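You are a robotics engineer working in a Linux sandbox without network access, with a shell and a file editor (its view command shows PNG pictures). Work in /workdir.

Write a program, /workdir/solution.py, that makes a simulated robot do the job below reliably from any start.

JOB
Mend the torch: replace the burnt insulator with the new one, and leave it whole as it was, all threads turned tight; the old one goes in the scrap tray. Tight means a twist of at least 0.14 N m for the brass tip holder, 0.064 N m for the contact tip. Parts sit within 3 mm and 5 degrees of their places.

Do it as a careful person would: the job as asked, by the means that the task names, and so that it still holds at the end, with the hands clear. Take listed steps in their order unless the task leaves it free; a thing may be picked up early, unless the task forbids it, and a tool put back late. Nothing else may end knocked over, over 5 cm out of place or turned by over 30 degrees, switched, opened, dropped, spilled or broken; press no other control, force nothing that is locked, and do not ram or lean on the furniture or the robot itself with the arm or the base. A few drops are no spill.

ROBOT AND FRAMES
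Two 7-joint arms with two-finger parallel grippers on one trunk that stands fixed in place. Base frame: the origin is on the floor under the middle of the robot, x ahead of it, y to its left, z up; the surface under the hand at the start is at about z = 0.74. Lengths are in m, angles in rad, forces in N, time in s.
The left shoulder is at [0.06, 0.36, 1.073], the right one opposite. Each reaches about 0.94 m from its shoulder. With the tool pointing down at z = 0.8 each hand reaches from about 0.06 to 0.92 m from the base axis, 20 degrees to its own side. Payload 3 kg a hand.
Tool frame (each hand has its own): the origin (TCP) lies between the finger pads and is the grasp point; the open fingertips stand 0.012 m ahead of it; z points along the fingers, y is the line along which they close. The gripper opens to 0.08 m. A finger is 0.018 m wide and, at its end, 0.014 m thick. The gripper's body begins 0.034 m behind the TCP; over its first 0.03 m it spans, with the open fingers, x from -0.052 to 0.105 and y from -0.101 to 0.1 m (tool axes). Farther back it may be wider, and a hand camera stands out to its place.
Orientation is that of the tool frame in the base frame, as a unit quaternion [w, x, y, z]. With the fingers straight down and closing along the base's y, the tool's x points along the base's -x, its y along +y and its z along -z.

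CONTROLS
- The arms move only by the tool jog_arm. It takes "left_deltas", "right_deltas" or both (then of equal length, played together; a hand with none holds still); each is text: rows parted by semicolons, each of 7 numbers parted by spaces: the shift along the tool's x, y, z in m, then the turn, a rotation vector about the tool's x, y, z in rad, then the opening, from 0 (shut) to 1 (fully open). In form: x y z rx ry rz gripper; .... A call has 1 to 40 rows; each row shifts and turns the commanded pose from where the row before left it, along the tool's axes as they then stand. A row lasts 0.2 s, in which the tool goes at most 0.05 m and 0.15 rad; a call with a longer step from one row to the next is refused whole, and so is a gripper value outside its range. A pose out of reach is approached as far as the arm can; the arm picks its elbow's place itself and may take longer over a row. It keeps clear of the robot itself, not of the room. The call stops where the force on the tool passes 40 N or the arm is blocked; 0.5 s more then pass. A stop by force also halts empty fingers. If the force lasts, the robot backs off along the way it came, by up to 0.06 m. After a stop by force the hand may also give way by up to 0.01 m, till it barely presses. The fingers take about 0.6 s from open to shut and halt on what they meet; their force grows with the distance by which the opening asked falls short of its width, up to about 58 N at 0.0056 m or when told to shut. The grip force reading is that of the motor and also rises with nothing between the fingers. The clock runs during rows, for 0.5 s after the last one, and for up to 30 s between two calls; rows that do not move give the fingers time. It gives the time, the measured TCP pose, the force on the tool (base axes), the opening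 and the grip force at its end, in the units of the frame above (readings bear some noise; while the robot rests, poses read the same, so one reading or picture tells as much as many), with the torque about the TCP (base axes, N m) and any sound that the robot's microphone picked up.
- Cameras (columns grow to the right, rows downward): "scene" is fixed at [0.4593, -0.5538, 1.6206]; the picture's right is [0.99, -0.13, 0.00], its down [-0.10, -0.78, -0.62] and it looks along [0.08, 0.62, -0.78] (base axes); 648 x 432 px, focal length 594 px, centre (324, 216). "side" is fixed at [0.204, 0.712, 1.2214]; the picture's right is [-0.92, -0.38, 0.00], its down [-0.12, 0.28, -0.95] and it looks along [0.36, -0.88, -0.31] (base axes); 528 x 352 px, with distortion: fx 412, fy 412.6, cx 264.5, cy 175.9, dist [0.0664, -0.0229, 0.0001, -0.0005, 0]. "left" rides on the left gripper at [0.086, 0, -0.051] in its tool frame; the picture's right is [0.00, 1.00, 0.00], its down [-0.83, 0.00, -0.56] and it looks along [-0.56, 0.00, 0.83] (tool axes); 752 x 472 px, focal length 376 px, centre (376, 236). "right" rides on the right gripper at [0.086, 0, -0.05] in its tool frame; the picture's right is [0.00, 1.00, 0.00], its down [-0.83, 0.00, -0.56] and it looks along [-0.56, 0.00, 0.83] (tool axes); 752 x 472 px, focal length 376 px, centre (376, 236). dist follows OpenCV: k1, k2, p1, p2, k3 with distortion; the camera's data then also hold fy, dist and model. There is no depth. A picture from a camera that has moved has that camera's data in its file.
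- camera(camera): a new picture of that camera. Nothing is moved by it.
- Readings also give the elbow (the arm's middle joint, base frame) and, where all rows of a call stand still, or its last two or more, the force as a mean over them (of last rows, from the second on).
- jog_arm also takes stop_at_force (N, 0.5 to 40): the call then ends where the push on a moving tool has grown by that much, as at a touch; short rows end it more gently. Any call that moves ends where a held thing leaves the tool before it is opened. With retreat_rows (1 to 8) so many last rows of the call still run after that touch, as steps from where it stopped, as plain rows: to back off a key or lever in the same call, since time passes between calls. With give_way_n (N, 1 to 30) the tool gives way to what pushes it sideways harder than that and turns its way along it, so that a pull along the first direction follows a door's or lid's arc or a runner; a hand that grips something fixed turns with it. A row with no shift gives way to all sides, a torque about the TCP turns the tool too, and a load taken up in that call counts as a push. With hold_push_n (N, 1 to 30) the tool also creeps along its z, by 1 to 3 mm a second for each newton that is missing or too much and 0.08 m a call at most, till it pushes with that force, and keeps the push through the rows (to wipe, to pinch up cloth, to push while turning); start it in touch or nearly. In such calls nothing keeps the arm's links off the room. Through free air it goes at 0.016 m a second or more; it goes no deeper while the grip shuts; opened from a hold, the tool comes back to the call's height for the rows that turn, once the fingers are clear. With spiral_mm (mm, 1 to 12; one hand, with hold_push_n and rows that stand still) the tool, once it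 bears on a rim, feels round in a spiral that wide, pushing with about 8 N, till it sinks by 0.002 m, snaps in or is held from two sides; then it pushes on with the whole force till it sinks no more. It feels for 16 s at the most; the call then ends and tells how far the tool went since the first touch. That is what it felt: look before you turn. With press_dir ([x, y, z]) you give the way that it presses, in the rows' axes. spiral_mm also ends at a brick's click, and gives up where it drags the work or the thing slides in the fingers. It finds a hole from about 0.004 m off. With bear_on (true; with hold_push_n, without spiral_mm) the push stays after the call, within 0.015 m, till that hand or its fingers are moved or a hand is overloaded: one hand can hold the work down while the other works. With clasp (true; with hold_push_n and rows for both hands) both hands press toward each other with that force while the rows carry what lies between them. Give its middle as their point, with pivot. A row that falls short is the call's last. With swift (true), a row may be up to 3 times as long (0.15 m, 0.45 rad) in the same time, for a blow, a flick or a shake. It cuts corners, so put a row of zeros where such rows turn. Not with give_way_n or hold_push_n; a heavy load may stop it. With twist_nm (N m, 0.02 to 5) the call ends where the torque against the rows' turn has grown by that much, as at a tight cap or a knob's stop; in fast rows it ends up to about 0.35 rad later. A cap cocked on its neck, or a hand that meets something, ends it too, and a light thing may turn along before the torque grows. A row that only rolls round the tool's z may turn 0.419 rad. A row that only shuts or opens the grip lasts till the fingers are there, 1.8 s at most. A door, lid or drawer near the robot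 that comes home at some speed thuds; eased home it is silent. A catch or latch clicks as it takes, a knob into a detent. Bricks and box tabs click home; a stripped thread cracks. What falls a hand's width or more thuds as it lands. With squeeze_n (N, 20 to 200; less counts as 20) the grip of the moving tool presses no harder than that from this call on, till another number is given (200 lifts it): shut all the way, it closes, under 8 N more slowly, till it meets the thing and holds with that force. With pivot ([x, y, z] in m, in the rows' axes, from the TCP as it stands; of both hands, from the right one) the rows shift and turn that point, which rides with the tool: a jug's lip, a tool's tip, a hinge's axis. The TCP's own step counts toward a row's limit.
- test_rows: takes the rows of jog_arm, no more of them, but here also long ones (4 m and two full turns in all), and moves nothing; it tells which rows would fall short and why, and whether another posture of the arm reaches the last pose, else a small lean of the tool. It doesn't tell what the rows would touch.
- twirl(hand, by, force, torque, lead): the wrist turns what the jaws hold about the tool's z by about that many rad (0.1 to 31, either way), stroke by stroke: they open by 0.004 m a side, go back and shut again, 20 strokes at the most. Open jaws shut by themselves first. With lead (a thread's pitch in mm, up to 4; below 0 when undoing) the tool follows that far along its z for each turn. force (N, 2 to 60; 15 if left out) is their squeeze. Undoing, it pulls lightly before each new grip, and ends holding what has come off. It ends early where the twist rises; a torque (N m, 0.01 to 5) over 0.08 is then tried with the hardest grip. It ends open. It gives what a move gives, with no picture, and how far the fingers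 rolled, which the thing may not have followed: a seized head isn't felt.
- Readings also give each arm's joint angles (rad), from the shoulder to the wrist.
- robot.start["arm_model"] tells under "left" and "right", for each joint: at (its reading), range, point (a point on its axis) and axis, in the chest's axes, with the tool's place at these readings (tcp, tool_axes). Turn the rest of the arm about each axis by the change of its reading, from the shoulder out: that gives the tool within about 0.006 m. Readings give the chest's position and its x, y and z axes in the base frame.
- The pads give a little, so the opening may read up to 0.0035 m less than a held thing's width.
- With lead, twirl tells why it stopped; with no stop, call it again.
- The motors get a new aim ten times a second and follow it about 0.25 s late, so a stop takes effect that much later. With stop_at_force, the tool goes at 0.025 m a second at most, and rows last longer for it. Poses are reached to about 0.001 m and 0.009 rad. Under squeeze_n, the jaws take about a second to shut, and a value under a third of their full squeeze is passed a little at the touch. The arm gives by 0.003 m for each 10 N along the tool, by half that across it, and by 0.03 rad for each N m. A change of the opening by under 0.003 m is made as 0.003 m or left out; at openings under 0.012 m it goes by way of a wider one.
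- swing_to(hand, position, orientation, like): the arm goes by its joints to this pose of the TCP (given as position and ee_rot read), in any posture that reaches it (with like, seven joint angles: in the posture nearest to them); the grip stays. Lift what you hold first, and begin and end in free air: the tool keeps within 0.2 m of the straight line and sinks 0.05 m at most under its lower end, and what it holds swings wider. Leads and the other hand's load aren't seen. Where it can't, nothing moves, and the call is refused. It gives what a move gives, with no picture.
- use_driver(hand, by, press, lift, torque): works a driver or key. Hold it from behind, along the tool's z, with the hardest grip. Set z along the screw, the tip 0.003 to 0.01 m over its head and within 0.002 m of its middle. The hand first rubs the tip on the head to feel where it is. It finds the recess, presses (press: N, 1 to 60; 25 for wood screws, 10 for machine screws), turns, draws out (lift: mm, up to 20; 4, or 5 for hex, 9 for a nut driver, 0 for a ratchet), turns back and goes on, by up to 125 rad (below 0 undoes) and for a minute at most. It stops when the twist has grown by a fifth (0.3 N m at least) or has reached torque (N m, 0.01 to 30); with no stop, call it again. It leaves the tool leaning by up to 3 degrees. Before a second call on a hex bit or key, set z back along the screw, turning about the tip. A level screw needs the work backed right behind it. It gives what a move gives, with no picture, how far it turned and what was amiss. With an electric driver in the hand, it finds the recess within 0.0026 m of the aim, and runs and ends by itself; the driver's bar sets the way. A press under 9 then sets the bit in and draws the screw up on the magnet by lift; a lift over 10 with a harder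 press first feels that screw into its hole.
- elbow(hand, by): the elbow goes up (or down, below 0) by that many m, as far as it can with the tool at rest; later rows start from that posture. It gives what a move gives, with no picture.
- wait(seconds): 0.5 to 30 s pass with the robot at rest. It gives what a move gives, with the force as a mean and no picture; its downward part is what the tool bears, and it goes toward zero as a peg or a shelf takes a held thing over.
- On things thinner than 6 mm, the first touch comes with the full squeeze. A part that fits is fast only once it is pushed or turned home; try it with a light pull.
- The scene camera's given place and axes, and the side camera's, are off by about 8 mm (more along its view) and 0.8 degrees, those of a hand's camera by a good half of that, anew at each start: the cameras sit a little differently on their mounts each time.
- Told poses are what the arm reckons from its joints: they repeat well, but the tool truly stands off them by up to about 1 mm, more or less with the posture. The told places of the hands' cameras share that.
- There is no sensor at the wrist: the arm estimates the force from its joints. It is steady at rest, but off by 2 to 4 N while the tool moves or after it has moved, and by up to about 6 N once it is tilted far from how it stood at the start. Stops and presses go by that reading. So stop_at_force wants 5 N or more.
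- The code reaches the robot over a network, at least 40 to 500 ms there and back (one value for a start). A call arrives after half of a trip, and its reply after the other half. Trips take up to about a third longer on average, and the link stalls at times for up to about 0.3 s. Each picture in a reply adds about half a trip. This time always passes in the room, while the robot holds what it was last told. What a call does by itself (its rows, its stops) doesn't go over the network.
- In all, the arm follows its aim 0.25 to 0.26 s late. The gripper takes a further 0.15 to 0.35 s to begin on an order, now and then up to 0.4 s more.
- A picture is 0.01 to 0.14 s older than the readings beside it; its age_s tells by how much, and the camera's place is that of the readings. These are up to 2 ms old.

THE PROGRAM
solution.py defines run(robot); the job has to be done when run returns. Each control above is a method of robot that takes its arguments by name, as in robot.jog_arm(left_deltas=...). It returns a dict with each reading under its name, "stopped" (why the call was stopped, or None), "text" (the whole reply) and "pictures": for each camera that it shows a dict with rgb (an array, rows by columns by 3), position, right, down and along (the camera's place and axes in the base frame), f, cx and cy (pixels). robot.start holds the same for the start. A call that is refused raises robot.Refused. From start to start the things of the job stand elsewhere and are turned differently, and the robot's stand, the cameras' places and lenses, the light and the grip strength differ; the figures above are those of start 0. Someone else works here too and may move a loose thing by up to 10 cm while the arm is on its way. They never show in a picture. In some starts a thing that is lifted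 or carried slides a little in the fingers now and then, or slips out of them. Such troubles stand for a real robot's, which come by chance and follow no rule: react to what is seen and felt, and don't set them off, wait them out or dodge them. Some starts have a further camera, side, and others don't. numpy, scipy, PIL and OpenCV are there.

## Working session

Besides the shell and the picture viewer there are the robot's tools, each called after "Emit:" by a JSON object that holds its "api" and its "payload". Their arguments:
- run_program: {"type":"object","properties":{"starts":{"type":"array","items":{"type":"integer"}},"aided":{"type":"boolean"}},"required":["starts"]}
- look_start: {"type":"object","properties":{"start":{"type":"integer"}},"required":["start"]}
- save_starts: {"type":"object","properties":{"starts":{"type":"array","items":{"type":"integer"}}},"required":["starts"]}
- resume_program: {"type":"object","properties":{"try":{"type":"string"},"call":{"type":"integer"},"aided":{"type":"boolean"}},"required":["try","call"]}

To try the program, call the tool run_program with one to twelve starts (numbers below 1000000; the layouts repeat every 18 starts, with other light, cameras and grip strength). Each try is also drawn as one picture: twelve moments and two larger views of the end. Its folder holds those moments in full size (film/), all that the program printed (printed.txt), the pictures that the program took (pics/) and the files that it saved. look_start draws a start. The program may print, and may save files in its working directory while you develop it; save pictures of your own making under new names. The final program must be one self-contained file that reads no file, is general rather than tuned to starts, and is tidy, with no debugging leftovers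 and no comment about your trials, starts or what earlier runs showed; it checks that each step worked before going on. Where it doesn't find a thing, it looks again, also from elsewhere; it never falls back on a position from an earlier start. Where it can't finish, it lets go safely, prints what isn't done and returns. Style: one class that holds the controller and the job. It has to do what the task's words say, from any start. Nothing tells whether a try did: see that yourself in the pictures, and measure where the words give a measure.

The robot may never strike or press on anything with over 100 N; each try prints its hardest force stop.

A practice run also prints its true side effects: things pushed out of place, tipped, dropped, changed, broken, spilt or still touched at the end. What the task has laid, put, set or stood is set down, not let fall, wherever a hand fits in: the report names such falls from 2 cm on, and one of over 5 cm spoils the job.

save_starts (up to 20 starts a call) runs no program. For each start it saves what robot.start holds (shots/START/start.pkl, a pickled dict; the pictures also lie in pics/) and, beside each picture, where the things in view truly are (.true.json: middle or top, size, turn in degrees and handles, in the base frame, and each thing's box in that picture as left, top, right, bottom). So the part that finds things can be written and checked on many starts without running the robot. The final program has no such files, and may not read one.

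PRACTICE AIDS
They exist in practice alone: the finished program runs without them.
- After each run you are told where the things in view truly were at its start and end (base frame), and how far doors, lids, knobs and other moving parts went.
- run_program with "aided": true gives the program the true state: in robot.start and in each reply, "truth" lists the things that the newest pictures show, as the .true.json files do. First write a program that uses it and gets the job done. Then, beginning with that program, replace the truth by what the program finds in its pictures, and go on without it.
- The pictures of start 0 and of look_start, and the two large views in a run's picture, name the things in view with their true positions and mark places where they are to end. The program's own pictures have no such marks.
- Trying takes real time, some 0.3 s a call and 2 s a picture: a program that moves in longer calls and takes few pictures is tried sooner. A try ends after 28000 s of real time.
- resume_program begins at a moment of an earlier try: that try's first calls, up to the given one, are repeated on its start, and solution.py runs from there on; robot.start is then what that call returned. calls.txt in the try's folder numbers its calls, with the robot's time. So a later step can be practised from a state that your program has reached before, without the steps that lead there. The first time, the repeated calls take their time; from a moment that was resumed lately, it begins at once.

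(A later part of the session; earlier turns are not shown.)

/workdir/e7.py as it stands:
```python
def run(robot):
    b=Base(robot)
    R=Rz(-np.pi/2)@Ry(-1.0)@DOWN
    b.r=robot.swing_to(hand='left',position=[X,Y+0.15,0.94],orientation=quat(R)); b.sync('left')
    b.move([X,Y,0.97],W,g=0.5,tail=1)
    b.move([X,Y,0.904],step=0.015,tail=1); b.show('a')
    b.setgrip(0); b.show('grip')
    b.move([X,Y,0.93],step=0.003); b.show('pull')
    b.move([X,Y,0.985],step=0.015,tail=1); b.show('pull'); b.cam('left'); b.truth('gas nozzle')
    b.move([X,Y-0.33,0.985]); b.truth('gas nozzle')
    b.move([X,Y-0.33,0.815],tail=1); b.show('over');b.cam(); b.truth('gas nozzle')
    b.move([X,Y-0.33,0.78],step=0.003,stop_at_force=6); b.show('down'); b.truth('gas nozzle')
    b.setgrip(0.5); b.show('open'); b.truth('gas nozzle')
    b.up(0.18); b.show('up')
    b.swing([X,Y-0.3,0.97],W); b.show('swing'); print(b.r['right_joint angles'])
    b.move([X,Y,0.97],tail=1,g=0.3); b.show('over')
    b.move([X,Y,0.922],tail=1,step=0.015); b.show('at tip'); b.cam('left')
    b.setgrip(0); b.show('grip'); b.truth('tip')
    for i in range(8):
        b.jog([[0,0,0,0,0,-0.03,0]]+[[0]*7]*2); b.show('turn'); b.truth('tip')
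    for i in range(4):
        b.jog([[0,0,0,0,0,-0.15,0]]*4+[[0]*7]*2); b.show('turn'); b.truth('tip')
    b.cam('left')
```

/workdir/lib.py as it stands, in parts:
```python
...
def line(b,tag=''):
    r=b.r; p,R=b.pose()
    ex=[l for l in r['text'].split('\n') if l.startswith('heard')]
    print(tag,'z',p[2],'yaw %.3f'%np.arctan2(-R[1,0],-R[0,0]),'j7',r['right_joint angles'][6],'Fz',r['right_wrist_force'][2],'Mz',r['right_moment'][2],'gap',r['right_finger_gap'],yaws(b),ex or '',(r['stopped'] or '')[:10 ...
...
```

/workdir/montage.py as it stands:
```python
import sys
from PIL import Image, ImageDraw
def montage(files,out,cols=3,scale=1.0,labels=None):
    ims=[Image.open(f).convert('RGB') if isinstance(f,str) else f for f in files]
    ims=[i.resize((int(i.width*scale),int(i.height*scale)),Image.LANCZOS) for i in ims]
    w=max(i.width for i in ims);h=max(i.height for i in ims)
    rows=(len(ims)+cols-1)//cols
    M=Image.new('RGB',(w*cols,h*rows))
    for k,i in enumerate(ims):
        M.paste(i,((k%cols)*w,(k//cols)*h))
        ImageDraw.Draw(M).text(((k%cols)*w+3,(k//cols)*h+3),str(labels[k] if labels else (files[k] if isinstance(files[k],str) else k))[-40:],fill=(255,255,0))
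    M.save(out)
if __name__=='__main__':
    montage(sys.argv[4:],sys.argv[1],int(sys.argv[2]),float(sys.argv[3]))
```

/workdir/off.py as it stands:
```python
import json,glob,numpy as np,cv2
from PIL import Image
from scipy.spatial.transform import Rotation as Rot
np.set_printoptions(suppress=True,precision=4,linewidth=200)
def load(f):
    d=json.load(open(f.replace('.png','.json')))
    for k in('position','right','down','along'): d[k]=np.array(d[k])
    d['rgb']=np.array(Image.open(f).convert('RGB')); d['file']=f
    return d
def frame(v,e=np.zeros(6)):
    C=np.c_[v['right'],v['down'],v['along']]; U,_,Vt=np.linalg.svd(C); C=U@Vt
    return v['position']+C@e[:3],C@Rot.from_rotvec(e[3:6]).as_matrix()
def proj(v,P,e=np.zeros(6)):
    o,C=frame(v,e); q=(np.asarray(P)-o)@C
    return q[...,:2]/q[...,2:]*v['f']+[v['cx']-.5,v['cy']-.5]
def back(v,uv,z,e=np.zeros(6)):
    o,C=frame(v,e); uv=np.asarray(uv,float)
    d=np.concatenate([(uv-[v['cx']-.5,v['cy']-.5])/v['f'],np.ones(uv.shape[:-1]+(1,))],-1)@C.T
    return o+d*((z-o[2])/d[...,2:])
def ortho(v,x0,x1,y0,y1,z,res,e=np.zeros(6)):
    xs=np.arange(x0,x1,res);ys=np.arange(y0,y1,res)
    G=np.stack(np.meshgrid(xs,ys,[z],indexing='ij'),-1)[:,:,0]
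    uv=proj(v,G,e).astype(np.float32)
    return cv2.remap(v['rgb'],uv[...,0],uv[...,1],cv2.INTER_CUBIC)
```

View /workdir/tmp/a.png

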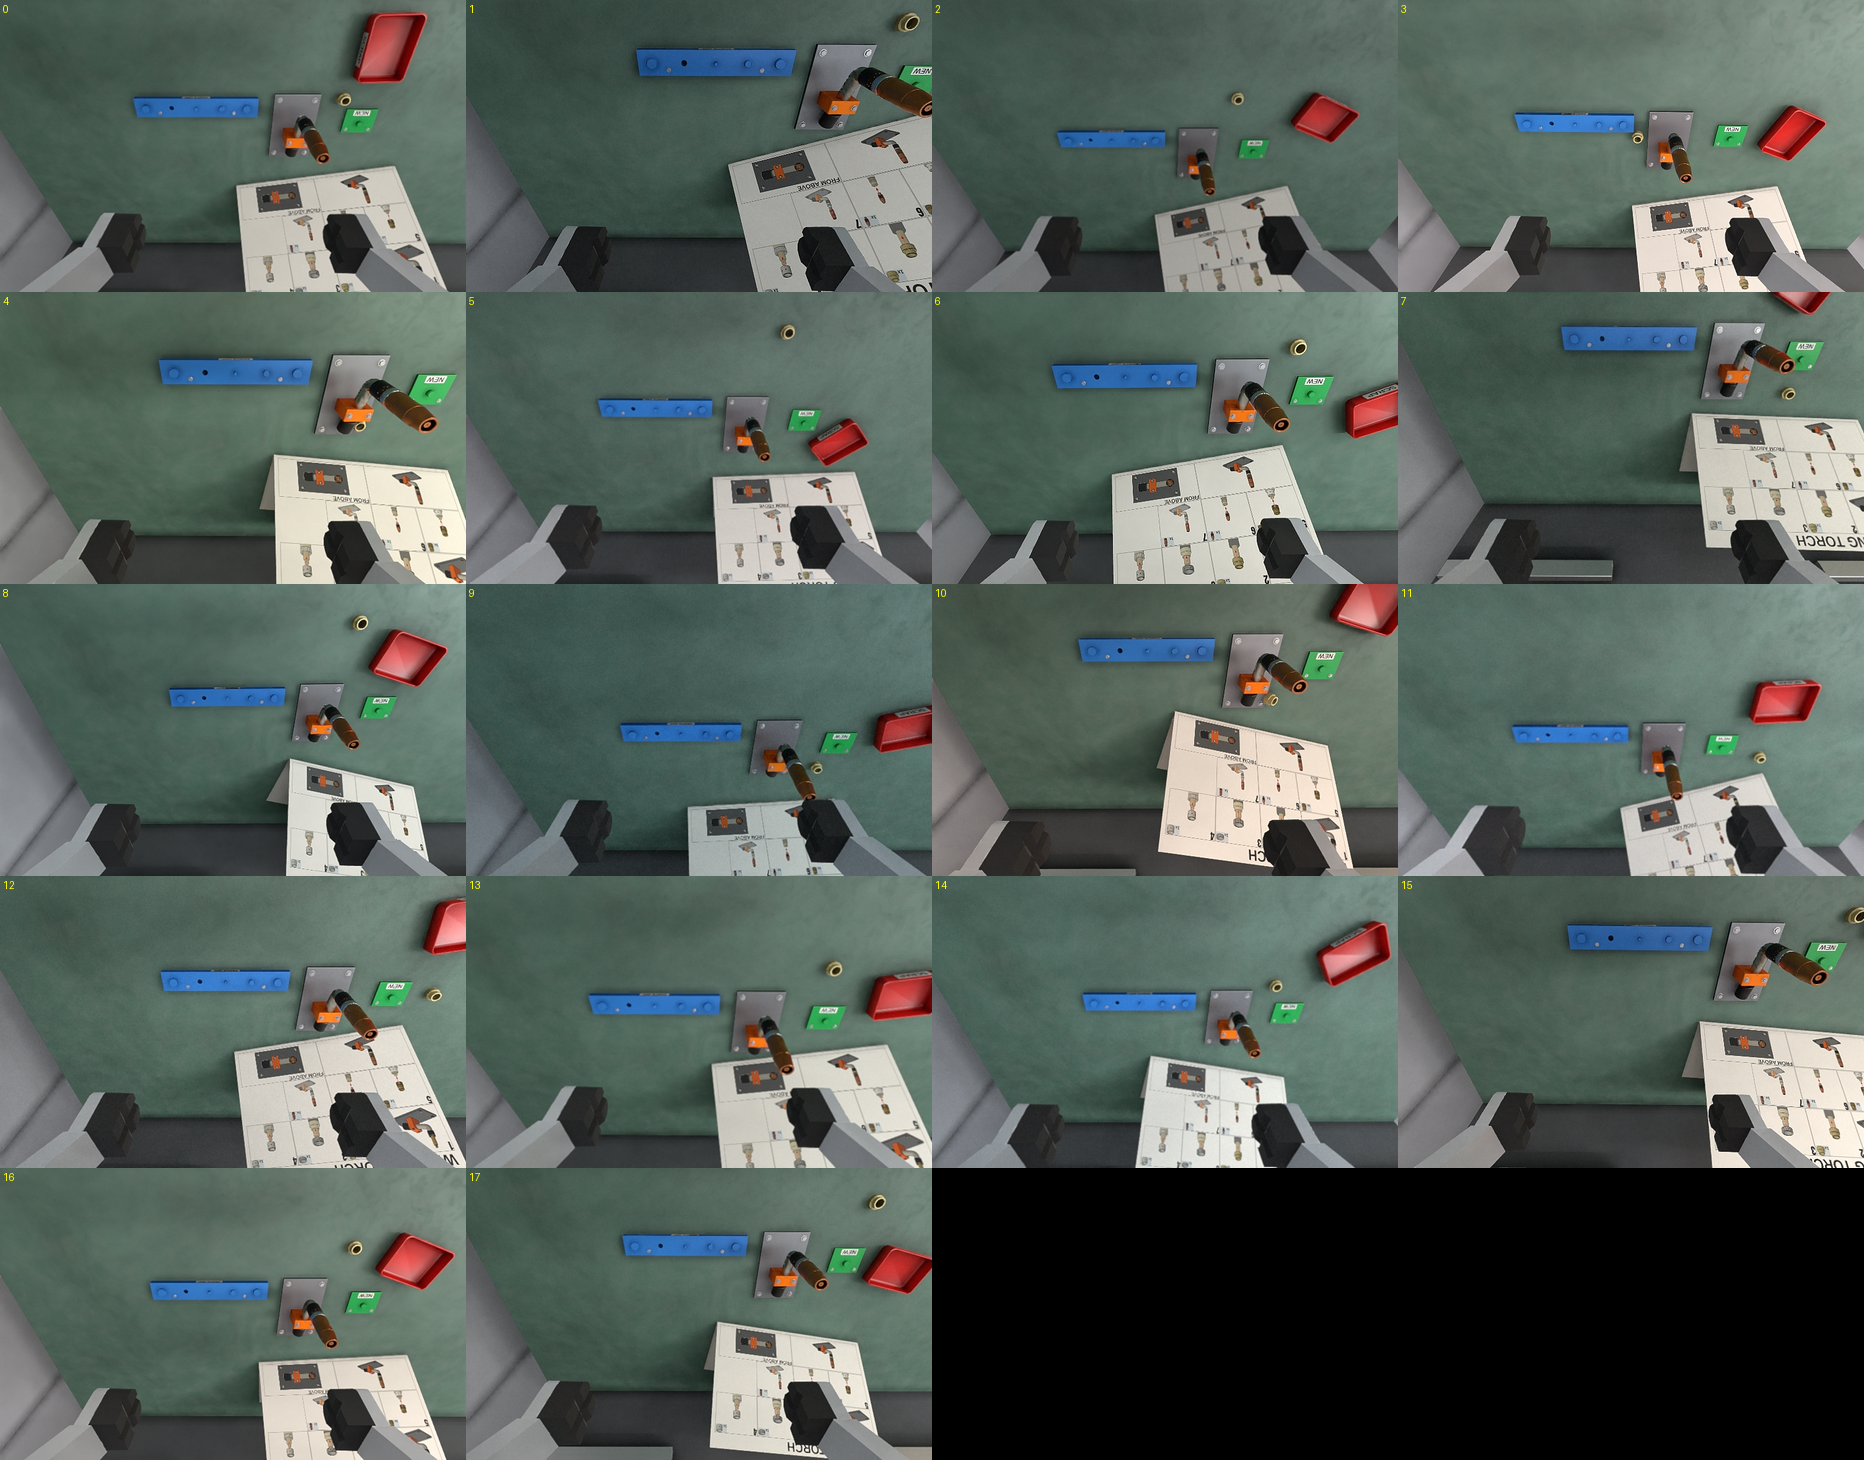

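```bash
cd /workdir && cat > o5.py <<'E'
from off import *
import pickle
def chroma(v):
    im=cv2.GaussianBlur(v['rgb'].astype(np.float32),(0,0),0.7)+4
    L=np.log(im); a=L[...,0]-L[...,1]; b=L[...,2]-L[...,1]; l=L[...,1]
    m=(a<-0.12)&(a>-0.6)&(b>-0.45)&(b<0.1); m[335:]=False
    t=[np.median(c[m]) for c in (a,b,l)]
    return np.dstack([a-t[0],b-t[1],l-t[2]]),np.array(t),m
S=np.full((900,900,3),255,np.uint8)
cols={'table':(0,120,0),'ins':(200,160,0),'tray':(255,0,0),'noz':(120,50,0),'clamp':(255,120,0),'rack':(0,0,255),'plate':(100,100,100),'card':(255,0,255),'new':(0,255,0)}
data={k:[] for k in cols}
for s in range(18):
  T={}
  for f in glob.glob(f'shots/{s}/pics/*.true.json'):
    for t in json.load(open(f))['things']: T[t['name']]=t
  X,Y,_=T['gas nozzle']['centre']
  for c in('right','left'):
    v=load(f'shots/{s}/pics/000_{c}.png'); C,t,m=chroma(v)
    def at(P,r):
        u=proj(v,np.array(P)).round().astype(int)
        if not(r<u[0]<751-r and r<u[1]<330): return np.zeros((0,3))
        return C[u[1]-r:u[1]+r+1,u[0]-r:u[0]+r+1].reshape(-1,3)
    data['table'].append(at([X-0.08,Y-0.15,0.74],15)[::20]);data['table'].append(at([X+0.13,Y-0.1,0.74],8)[::10]);data['table'].append(at([X-0.08,Y+0.38,0.74],8)[::10])
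    data['ins'].append(at(T['new insulator']['centre'],6)[::2])
    data['tray'].append(at(T['torch scrap']['top'],12)[::10])
    data['noz'].append(at([X,Y,0.90],3));data['clamp'].append(at([X+0.062,Y,0.797],2));data['rack'].append(at([X,Y-0.2,0.752],4));data['plate'].append(at([X-0.01,Y-0.02,0.748],4))
    data['card'].append(at([X+0.26,Y+0.1,0.78],10)[::10]);data['new'].append(at([X+0.035,Y+0.12,0.745],4))
    print(s,c,t,end=' | ')
  print()
for k,d in data.items():
    d=np.vstack(d); print(k,len(d),'\n',np.percentile(d,[2,16,50,84,98],axis=0).T)
    for a,b,l in d: cv2.circle(S,(int((a+1.5)*200),int((2.0-b)*200)),1,cols[k],-1)
for x in np.arange(-1.5,3,0.5): cv2.line(S,(int((x+1.5)*200),0),(int((x+1.5)*200),900),(200,200,200));cv2.putText(S,'%.1f'%x,(int((x+1.5)*200),895),0,0.4,(0,0,0))
for y in np.arange(-2.5,2,0.5): cv2.line(S,(0,int((2-y)*200)),(900,int((2-y)*200)),(200,200,200));cv2.putText(S,'%.1f'%y,(0,int((2-y)*200)),0,0.4,(0,0,0))
Image.fromarray(S).save('tmp/a.png')
E
python3 o5.py; python3 montage.py tmp/b.png 4 0.6 $(ls runs/014_start0/pics/*.png | grep -v /000_)
```

```text
0 right [-0.2119 -0.1119  4.5996] | 0 left [-0.2434 -0.0805  4.7788] | 
1 right [-0.2583 -0.0928  4.4149] | 1 left [-0.1914 -0.0936  4.8731] | 
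2 right [-0.2115 -0.0936  4.5405] | 2 left [-0.1555 -0.2002  4.5993] | 
3 right [-0.1657 -0.1077  4.7806] | 3 left [-0.1901 -0.1085  4.8862] | 
4 right [-0.2104 -0.1486  4.6679] | 4 left [-0.1683 -0.0778  4.8606] | 
5 right [-0.1997 -0.0848  4.6396] | 5 left [-0.1717 -0.1078  4.7889] | 
6 right [-0.2333 -0.1131  4.6368] | 6 left [-0.1884 -0.1035  4.6681] | 
7 right [-0.2407 -0.1224  4.5192] | 7 left [-0.2047 -0.0836  4.8293] | 
8 right [-0.2444 -0.0916  4.6564] | 8 left [-0.162  -0.1304  4.7192] | 
9 right [-0.2861 -0.0676  4.5566] | 9 left [-0.2243 -0.0565  4.9545] | 
10 right [-0.171  -0.1389  4.5572] | 10 left [-0.1589 -0.1507  4.8646] | 
11 right [-0.2052 -0.0753  4.7756] | 11 left [-0.1703 -0.0991  4.7327] | 
12 right [-0.2078 -0.0999  4.6917] | 12 left [-0.1889 -0.1001  4.8938] | 
13 right [-0.2213 -0.1058  4.6454] | 13 left [-0.1753 -0.0911  4.8011] | 
14 right [-0.2312 -0.08    4.7232] | 14 left [-0.1948 -0.0898  4.7711] | 
15 right [-0.2009 -0.1164  4.574 ] | 15 left [-0.1909 -0.1091  4.8408] | 
16 right [-0.1839 -0.1142  4.7073] | 16 left [-0.2083 -0.109   4.9061] | 
17 right [-0.2193 -0.1131  4.6216] | 17 left [-0.2699 -0.066   4.9451] | 
table 2477 
 [[-0.047  -0.0262  0.0067  0.0308  0.5577]
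 [-0.1756 -0.0132  0.0009  0.0127  0.0287]
 [-0.7727 -0.0962  0.0404  0.1143  0.2203]]
ins 2720 
 [[ 0.063   0.2462  0.2789  0.3325  0.4478]
 [-0.8104 -0.4421 -0.26   -0.1621 -0.0208]
 [-1.3404 -0.6101  0.1071  0.3901  0.6217]]
tray 1890 
 [[ 0.611   0.9431  1.2778  1.6614  1.8364]
 [-0.0205  0.034   0.0722  0.0902  0.1029]
 [-1.2051 -0.9087 -0.4718 -0.0678  0.4354]]
noz 1421 
 [[ 0.3021  0.5632  0.631   0.7354  1.0547]
 [-0.8787 -0.7327 -0.5839 -0.3656 -0.0442]
 [-1.0986 -0.9436 -0.8711 -0.6682 -0.0432]]
clamp 900 
 [[ 0.4592  0.8384  0.9098  0.9291  0.9511]
 [-1.8023 -1.6822 -1.4509 -1.1809 -0.1898]
 [-0.7163 -0.0371  0.022   0.1944  0.2743]]
rack 1701 
 [[-0.6969 -0.6423 -0.5757 -0.5078 -0.376 ]
 [ 0.5762  0.5852  0.5942  0.6038  0.6146]
 [-0.0384  0.0302  0.1106  0.1549  0.191 ]]
plate 2835 
 [[ 0.1721  0.1826  0.2153  0.2388  0.3039]
 [ 0.1081  0.1218  0.1324  0.1423  0.1601]
 [-0.3777 -0.3049 -0.039   0.3116  0.4826]]
card 1080 
 [[ 0.1932  0.209   0.2201  0.2465  0.5532]
 [-0.1899  0.047   0.054   0.062   0.0913]
 [-0.4896  0.1198  0.5478  0.7647  0.8654]]
new 2916 
 [[-1.265  -1.1458 -0.9631 -0.3025  0.8281]
 [-0.6914 -0.6054 -0.5541 -0.4045 -0.0091]
 [-0.7965 -0.1927  0.2934  0.4879  0.561 ]]
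```

View /workdir/tmp/a.png

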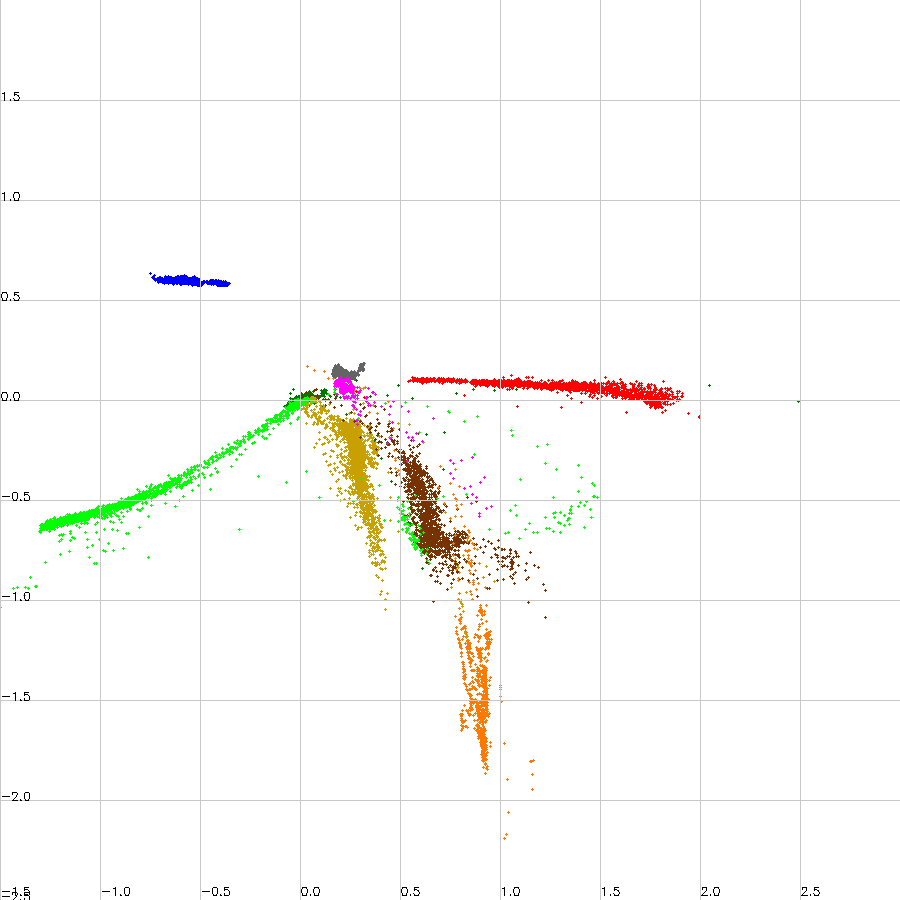

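View /workdir/tmp/b.png

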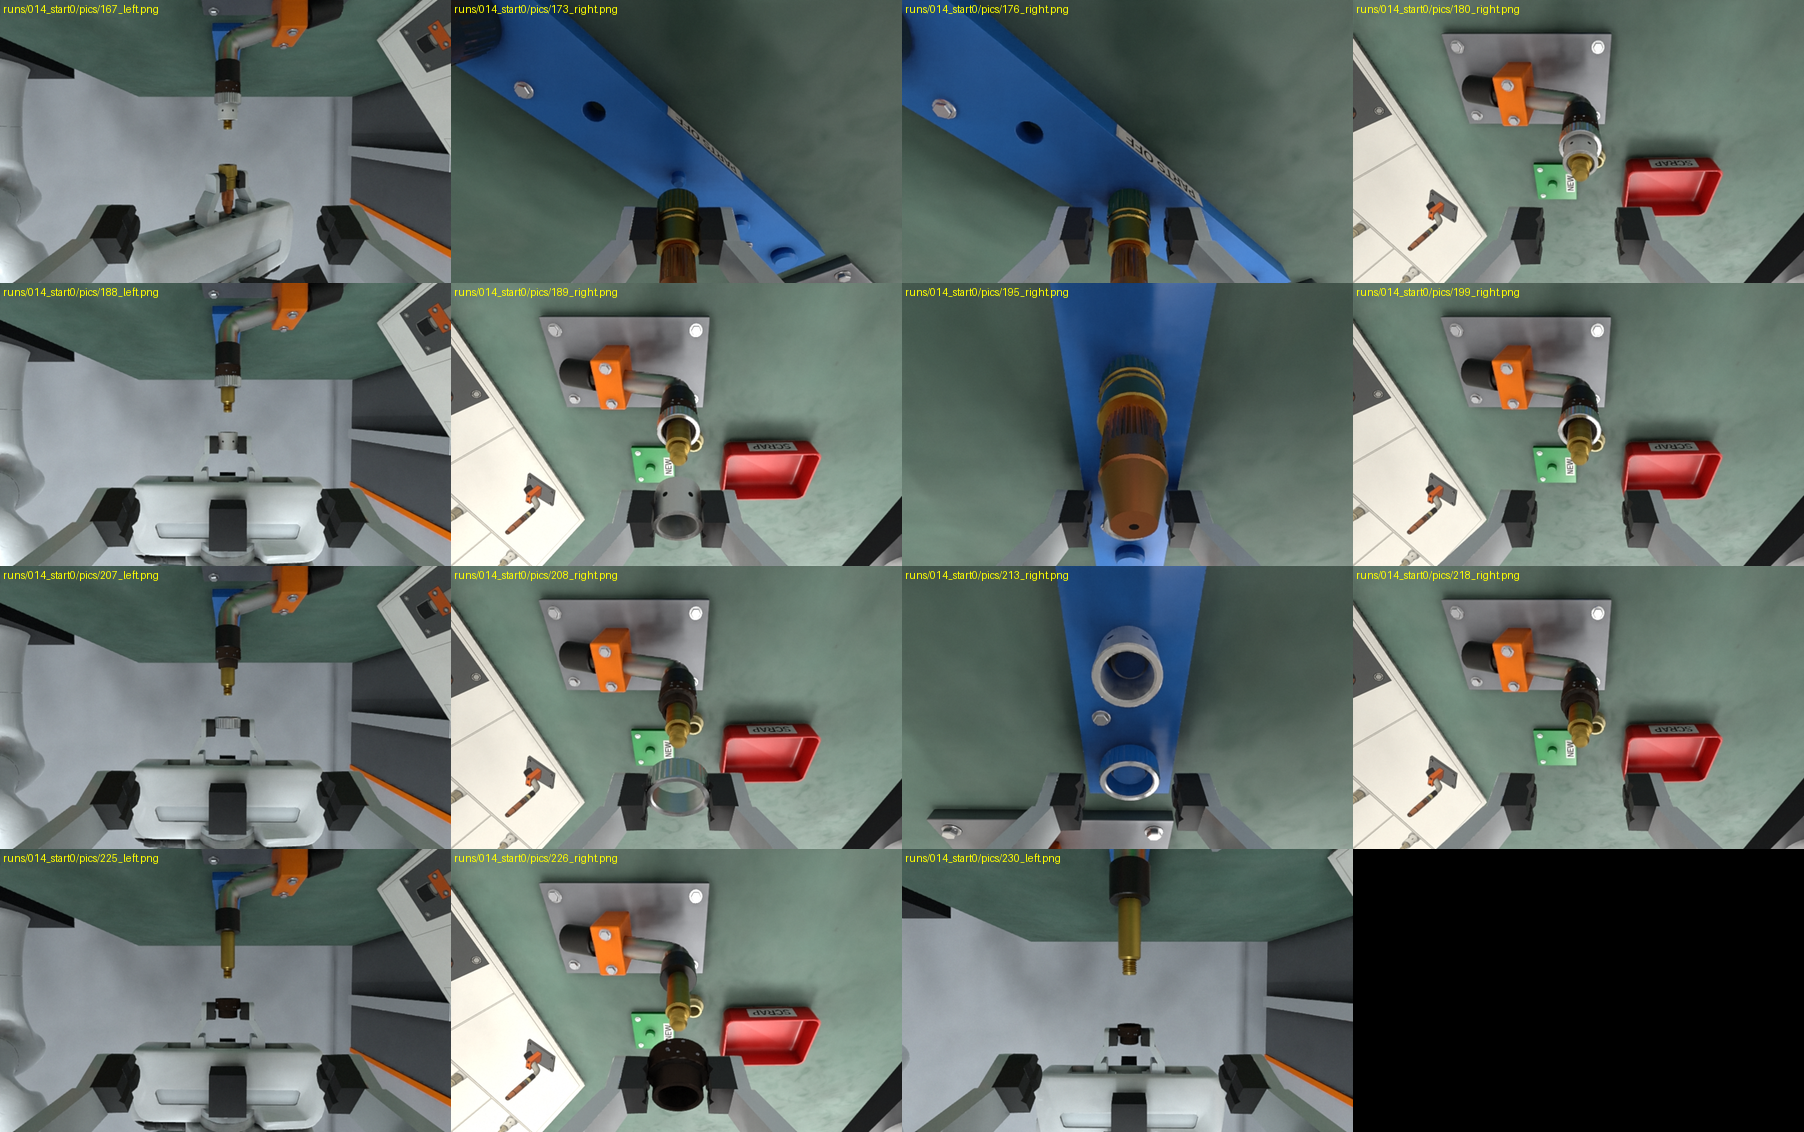

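```bash
cd /workdir && grep -h -i "twirl" runs/*/printed.txt | cut -c1-700; cat runs/013_start0/printed.txt | cut -c1-220 | head -60
```

```text
twirl {'by': 3, 'force': 40, 'torque': 0.16, 'lead': 2} t 44.4 p [0.5897, -0.0991, 0.9019] rv [-0.002 -0.002  1.436] F [-1.0, -0.7, 1.1] M [0.2, -0.19, -0.05] gap 0.0286 0.0 the twist at the wrist rose to the torque asked for ['fingers rolled: 0.035', 'strokes: 2', 'stopped: the twist at the wrist rose to the torque asked for']
twirl {'by': -3, 'force': 58, 'lead': -2} t 66.4 p [0.5895, -0.0995, 0.9024] rv [-0.005  0.     2.339] F [-0.3, -0.9, 1.7] M [0.24, 0.03, 0.1] gap 0.0285 0.1  ['fingers rolled: -3.002', 'strokes: 3']
twirl {'by': -6.28, 'force': 58, 'lead': -2} t 104.3 p [0.5895, -0.0996, 0.9044] rv [-0.01  -0.005  2.339] F [0.3, -0.2, 0.9] M [0.21, 0.12, -0.08] gap 0.0285 0.1  ['fingers rolled: -6.283', 'strokes: 4']
twirl {'by': -20, 'force': 58, 'lead': -2} t 178.6 p [0.5897, -0.1002, 0.9081] rv [-0.008 -0.015  2.316] F [-1.8, -0.6, 1.2] M [0.25, -0.02, 0.1] gap 0.0282 0.1  ['fingers rolled: -12.549', 'strokes: 7']
twirl {'by': 1, 'force': 58, 'torque': 0.1, 'lead': 1.25} t 202.7 p [0.5897, -0.1001, 0.9016] rv [0.    0.002 0.048] F [-0.8, -0.7, 1.7] M [0.17, -0.05, 0.04] gap 0.0285 0.1 the twist at the wrist rose to the torque asked for ['fingers rolled: 0.017', 'strokes: 2', 'stopped: the twist at the wrist rose to the torque asked for']
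twirl {'by': 1, 'force': 58, 'torque': 0.16, 'lead': 1.25} t 214.8 p [0.5898, -0.1001, 0.9016] rv [0.    0.002 0.022] F [0.0, -1.2, 0.7] M [0.18, 0.08, -0.01] gap 0.0285 0.1 the twist at the wrist rose to the torque asked for ['fingers rolled: 0.017', 'strokes: 2', 'stopped: the twist at the wrist rose to the torque asked for']
twirl {'by': 1, 'force': 58, 'torque': 0.22, 'lead': 1.25} t 227.1 p [0.5898, -0.1001, 0.9015] rv [0.    0.    0.016] F [-0.9, 0.0, 0.6] M [0.17, -0.03, 0.05] gap 0.0285 0.1 the twist at the wrist rose to the torque asked for ['fingers rolled: 0.0', 'strokes: 2', 'stopped: the twist at the wrist rose to the torque asked for']
twirl {'by': 1, 'force': 58, 'torque': 0.3, 'lead': 1.25} t 243.1 p [0.5897, -0.1, 0.9016] rv [-0.002  0.    -1.002] F [-0.3, 0.8, 1.7] M [0.19, 0.01, 0.04] gap 0.0286 0.0  ['fingers rolled: 0.995', 'strokes: 2']
twirl {'by': 1, 'force': 58, 'torque': 0.1, 'lead': 1.25} t 407.4 p [0.5529, -0.0965, 0.9046] rv [-0.01   0.077 -2.391] F [-0.9, 0.8, 0.7] M [0.1, -0.11, -0.05] gap 0.0 44.9 the jaws are shut, and hold nothing ['fingers rolled: 0.0', 'strokes: 0', 'stopped: the jaws are shut, and hold nothing']
twirl {'by': 1, 'force': 58, 'torque': 0.16, 'lead': 1.25} t 409.6 p [0.5529, -0.0965, 0.9046] rv [-0.01   0.077 -2.391] F [-1.1, 0.9, 0.6] M [0.12, -0.1, -0.05] gap 0.0 44.4 the jaws are shut, and hold nothing ['fingers rolled: 0.0', 'strokes: 0', 'stopped: the jaws are shut, and hold nothing']
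twirl {'by': 1, 'force': 58, 'torque': 0.22, 'lead': 1.25} t 411.7 p [0.5529, -0.0965, 0.9045] rv [-0.01   0.077 -2.391] F [-1.1, 0.9, 0.7] M [0.1, -0.1, -0.04] gap 0.0 44.7 the jaws are shut, and hold nothing ['fingers rolled: 0.0', 'strokes: 0', 'stopped: the jaws are shut, and hold nothing']
twirl {'by': 1, 'force': 58, 'torque': 0.3, 'lead': 1.25} t 413.8 p [0.5529, -0.0965, 0.9045] rv [-0.01   0.077 -2.391] F [-0.8, 1.0, 0.7] M [0.09, -0.09, -0.05] gap 0.0 43.9 the jaws are shut, and hold nothing ['fingers rolled: 0.0', 'strokes: 0', 'stopped: the jaws are shut, and hold nothing']
twirl {'by': 0.6, 'force': 58, 'torque': 0.1, 'lead': 1.25} t 127.7 p [0.5898, -0.1, 0.9223] rv [0.    0.002 0.666] F [0.4, 0.6, 1.4] M [0.09, 0.04, -0.06] gap 0.019 0.1 the twist at the wrist rose to the torque asked for ['fingers rolled: 0.017', 'strokes: 2', 'stopped: the twist at the wrist rose to the torque asked for']
twirl {'by': 0.6, 'force': 58, 'torque': 0.14, 'lead': 1.25} t 140.5 p [0.5897, -0.1, 0.9222] rv [0.    0.002 0.415] F [0.7, 0.1, 1.8] M [0.06, 0.17, 0.02] gap 0.0192 0.1 the twist at the wrist rose to the torque asked for ['fingers rolled: 0.017', 'strokes: 2', 'stopped: the twist at the wrist rose to the torque asked for']
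twirl {'by': 0.6, 'force': 58, 'torque': 0.2, 'lead': 1.25} t 146.9 p [0.5896, -0.1, 0.9222] rv [-0.002  0.002 -0.184] F [-0.1, 0.5, 0.7] M [0.02, 0.16, 0.11] gap 0.019 0.1  ['fingers rolled: 0.593', 'strokes: 1']
 z 0.9023 yaw -2.104 j7 -3.496 Fz 1.5 Mz -0.04 gap 0.0285 [('brass tip', -90.0, 0.895), ('contact t', -90.0, 0.917)]  
holder tight z 0.9022 yaw -2.907 j7 -2.747 Fz 2.1 Mz 0.24 gap 0.0173 [('brass tip', -96.0, 0.895), ('contact t', -96.0, 0.917)]  
squeeze 20
   mean -0.033 sd 0.049 se 0.016 grip 22.8 0.0114 [[-96, -96], [-96, -96], [-96, -96]] [-96, -96]
squeeze 30
   mean 0.024 sd 0.051 se 0.017 grip 26.7 0.0114 [[-96, -96], [-96, -96], [-96, -96]] [-96, -96]
squeeze 42
   mean 0.011 sd 0.107 se 0.036 grip 38.7 0.0114 [[-96, -97], [-97, -97], [-97, -97]] [-97, -97]
squeeze 200
   mean 0.044 sd 0.080 se 0.013 grip 58.3 0.0109 [[-97, -97], [-97, -97], [-97, -98], [-98, -98], [-98, -98], [-98, -98], [-98, -98], [-99, -99], [-99, -99], [-99, -99]] [-99, -99]
twirl {'by': 0.6, 'force': 58, 'torque': 0.1, 'lead': 1.25} t 127.7 p [0.5898, -0.1, 0.9223] rv [0.    0.002 0.666] F [0.4, 0.6, 1.4] M [0.09, 0.04, -0.06] gap 0.019 0.1 the twist at the wrist rose to the torque asked fo
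 z 0.9223 yaw 0.666 j7 -0.175 Fz 1.4 Mz -0.06 gap 0.019 [('brass tip', -99.0, 0.895), ('contact t', -97.0, 0.917)]  the twist at the wrist rose to the torque asked for
twirl {'by': 0.6, 'force': 58, 'torque': 0.14, 'lead': 1.25} t 140.5 p [0.5897, -0.1, 0.9222] rv [0.    0.002 0.415] F [0.7, 0.1, 1.8] M [0.06, 0.17, 0.02] gap 0.0192 0.1 the twist at the wrist rose to the torque asked f
 z 0.9222 yaw 0.415 j7 0.068 Fz 1.8 Mz 0.02 gap 0.0192 [('brass tip', -99.0, 0.895), ('contact t', -97.0, 0.917)]  the twist at the wrist rose to the torque asked for
twirl {'by': 0.6, 'force': 58, 'torque': 0.2, 'lead': 1.25} t 146.9 p [0.5896, -0.1, 0.9222] rv [-0.002  0.002 -0.184] F [-0.1, 0.5, 0.7] M [0.02, 0.16, 0.11] gap 0.019 0.1  ['fingers rolled: 0.593', 'strokes: 1']
 z 0.9222 yaw -0.184 j7 0.644 Fz 0.7 Mz 0.11 gap 0.019 [('brass tip', -99.0, 0.895), ('contact t', -99.0, 0.917)]  
 z 0.9301 yaw -0.999 j7 1.428 Fz 2.0 Mz -0.16 gap 0.0282 [('brass tip', -99.0, 0.895), ('contact t', -99.0, 0.917)]  
 z 0.9019 yaw -0.999 j7 1.424 Fz 0.6 Mz -0.06 gap 0.0282 [('brass tip', -99.0, 0.895), ('contact t', -99.0, 0.917)]  
undo z 0.9029 yaw -2.281 j7 -3.269 Fz 0.7 Mz -0.07 gap 0.0176 [('brass tip', -178.0, 0.897), ('contact t', -179.0, 0.918)]  
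  pull z 0.9029 yaw -2.283 j7 -3.267 Fz -4.3 Mz -0.08 gap 0.0176 [('brass tip', -179.0, 0.897), ('contact t', -179.0, 0.918)]  
undo z 0.9046 yaw -2.281 j7 -3.272 Fz 0.9 Mz 0.02 gap 0.0176 [('brass tip', 108.0, 0.898), ('contact t', 108.0, 0.919)]  
  pull z 0.9046 yaw -2.286 j7 -3.271 Fz -7.9 Mz 0.02 gap 0.0176 [('brass tip', 108.0, 0.898), ('contact t', 108.0, 0.919)]  
undo z 0.906 yaw -2.283 j7 -3.276 Fz 1.4 Mz 0.03 gap 0.0174 [('brass tip', 35.0, 0.899), ('contact t', 35.0, 0.92)]  
  pull z 0.906 yaw -2.286 j7 -3.274 Fz -7.4 Mz 0.02 gap 0.0174 [('brass tip', 35.0, 0.899), ('contact t', 35.0, 0.921)]  
undo z 0.907 yaw -2.283 j7 -3.281 Fz 2.0 Mz -0.05 gap 0.0174 [('brass tip', -38.0, 0.9), ('contact t', -38.0, 0.922)]  
  pull z 0.9101 yaw -2.283 j7 -3.285 Fz -0.6 Mz -0.15 gap 0.0174 [('brass tip', -38.0, 0.903), ('contact t', -38.0, 0.925)]  
 z 0.95 yaw -2.283 j7 -3.33 Fz -0.2 Mz -0.04 gap 0.0174 [('brass tip', -38.0, 0.943), ('contact t', -38.0, 0.964)]  
    T brass tip holder [0.59, -0.1, 0.943] [0.019, 0.019, 0.025] yaw -38.0 tilt 0 [0.93, 0.955]
    T contact tip [0.59, -0.1, 0.964] [0.012, 0.012, 0.034] yaw -38.0 tilt 0 [0.947, 0.981]
```

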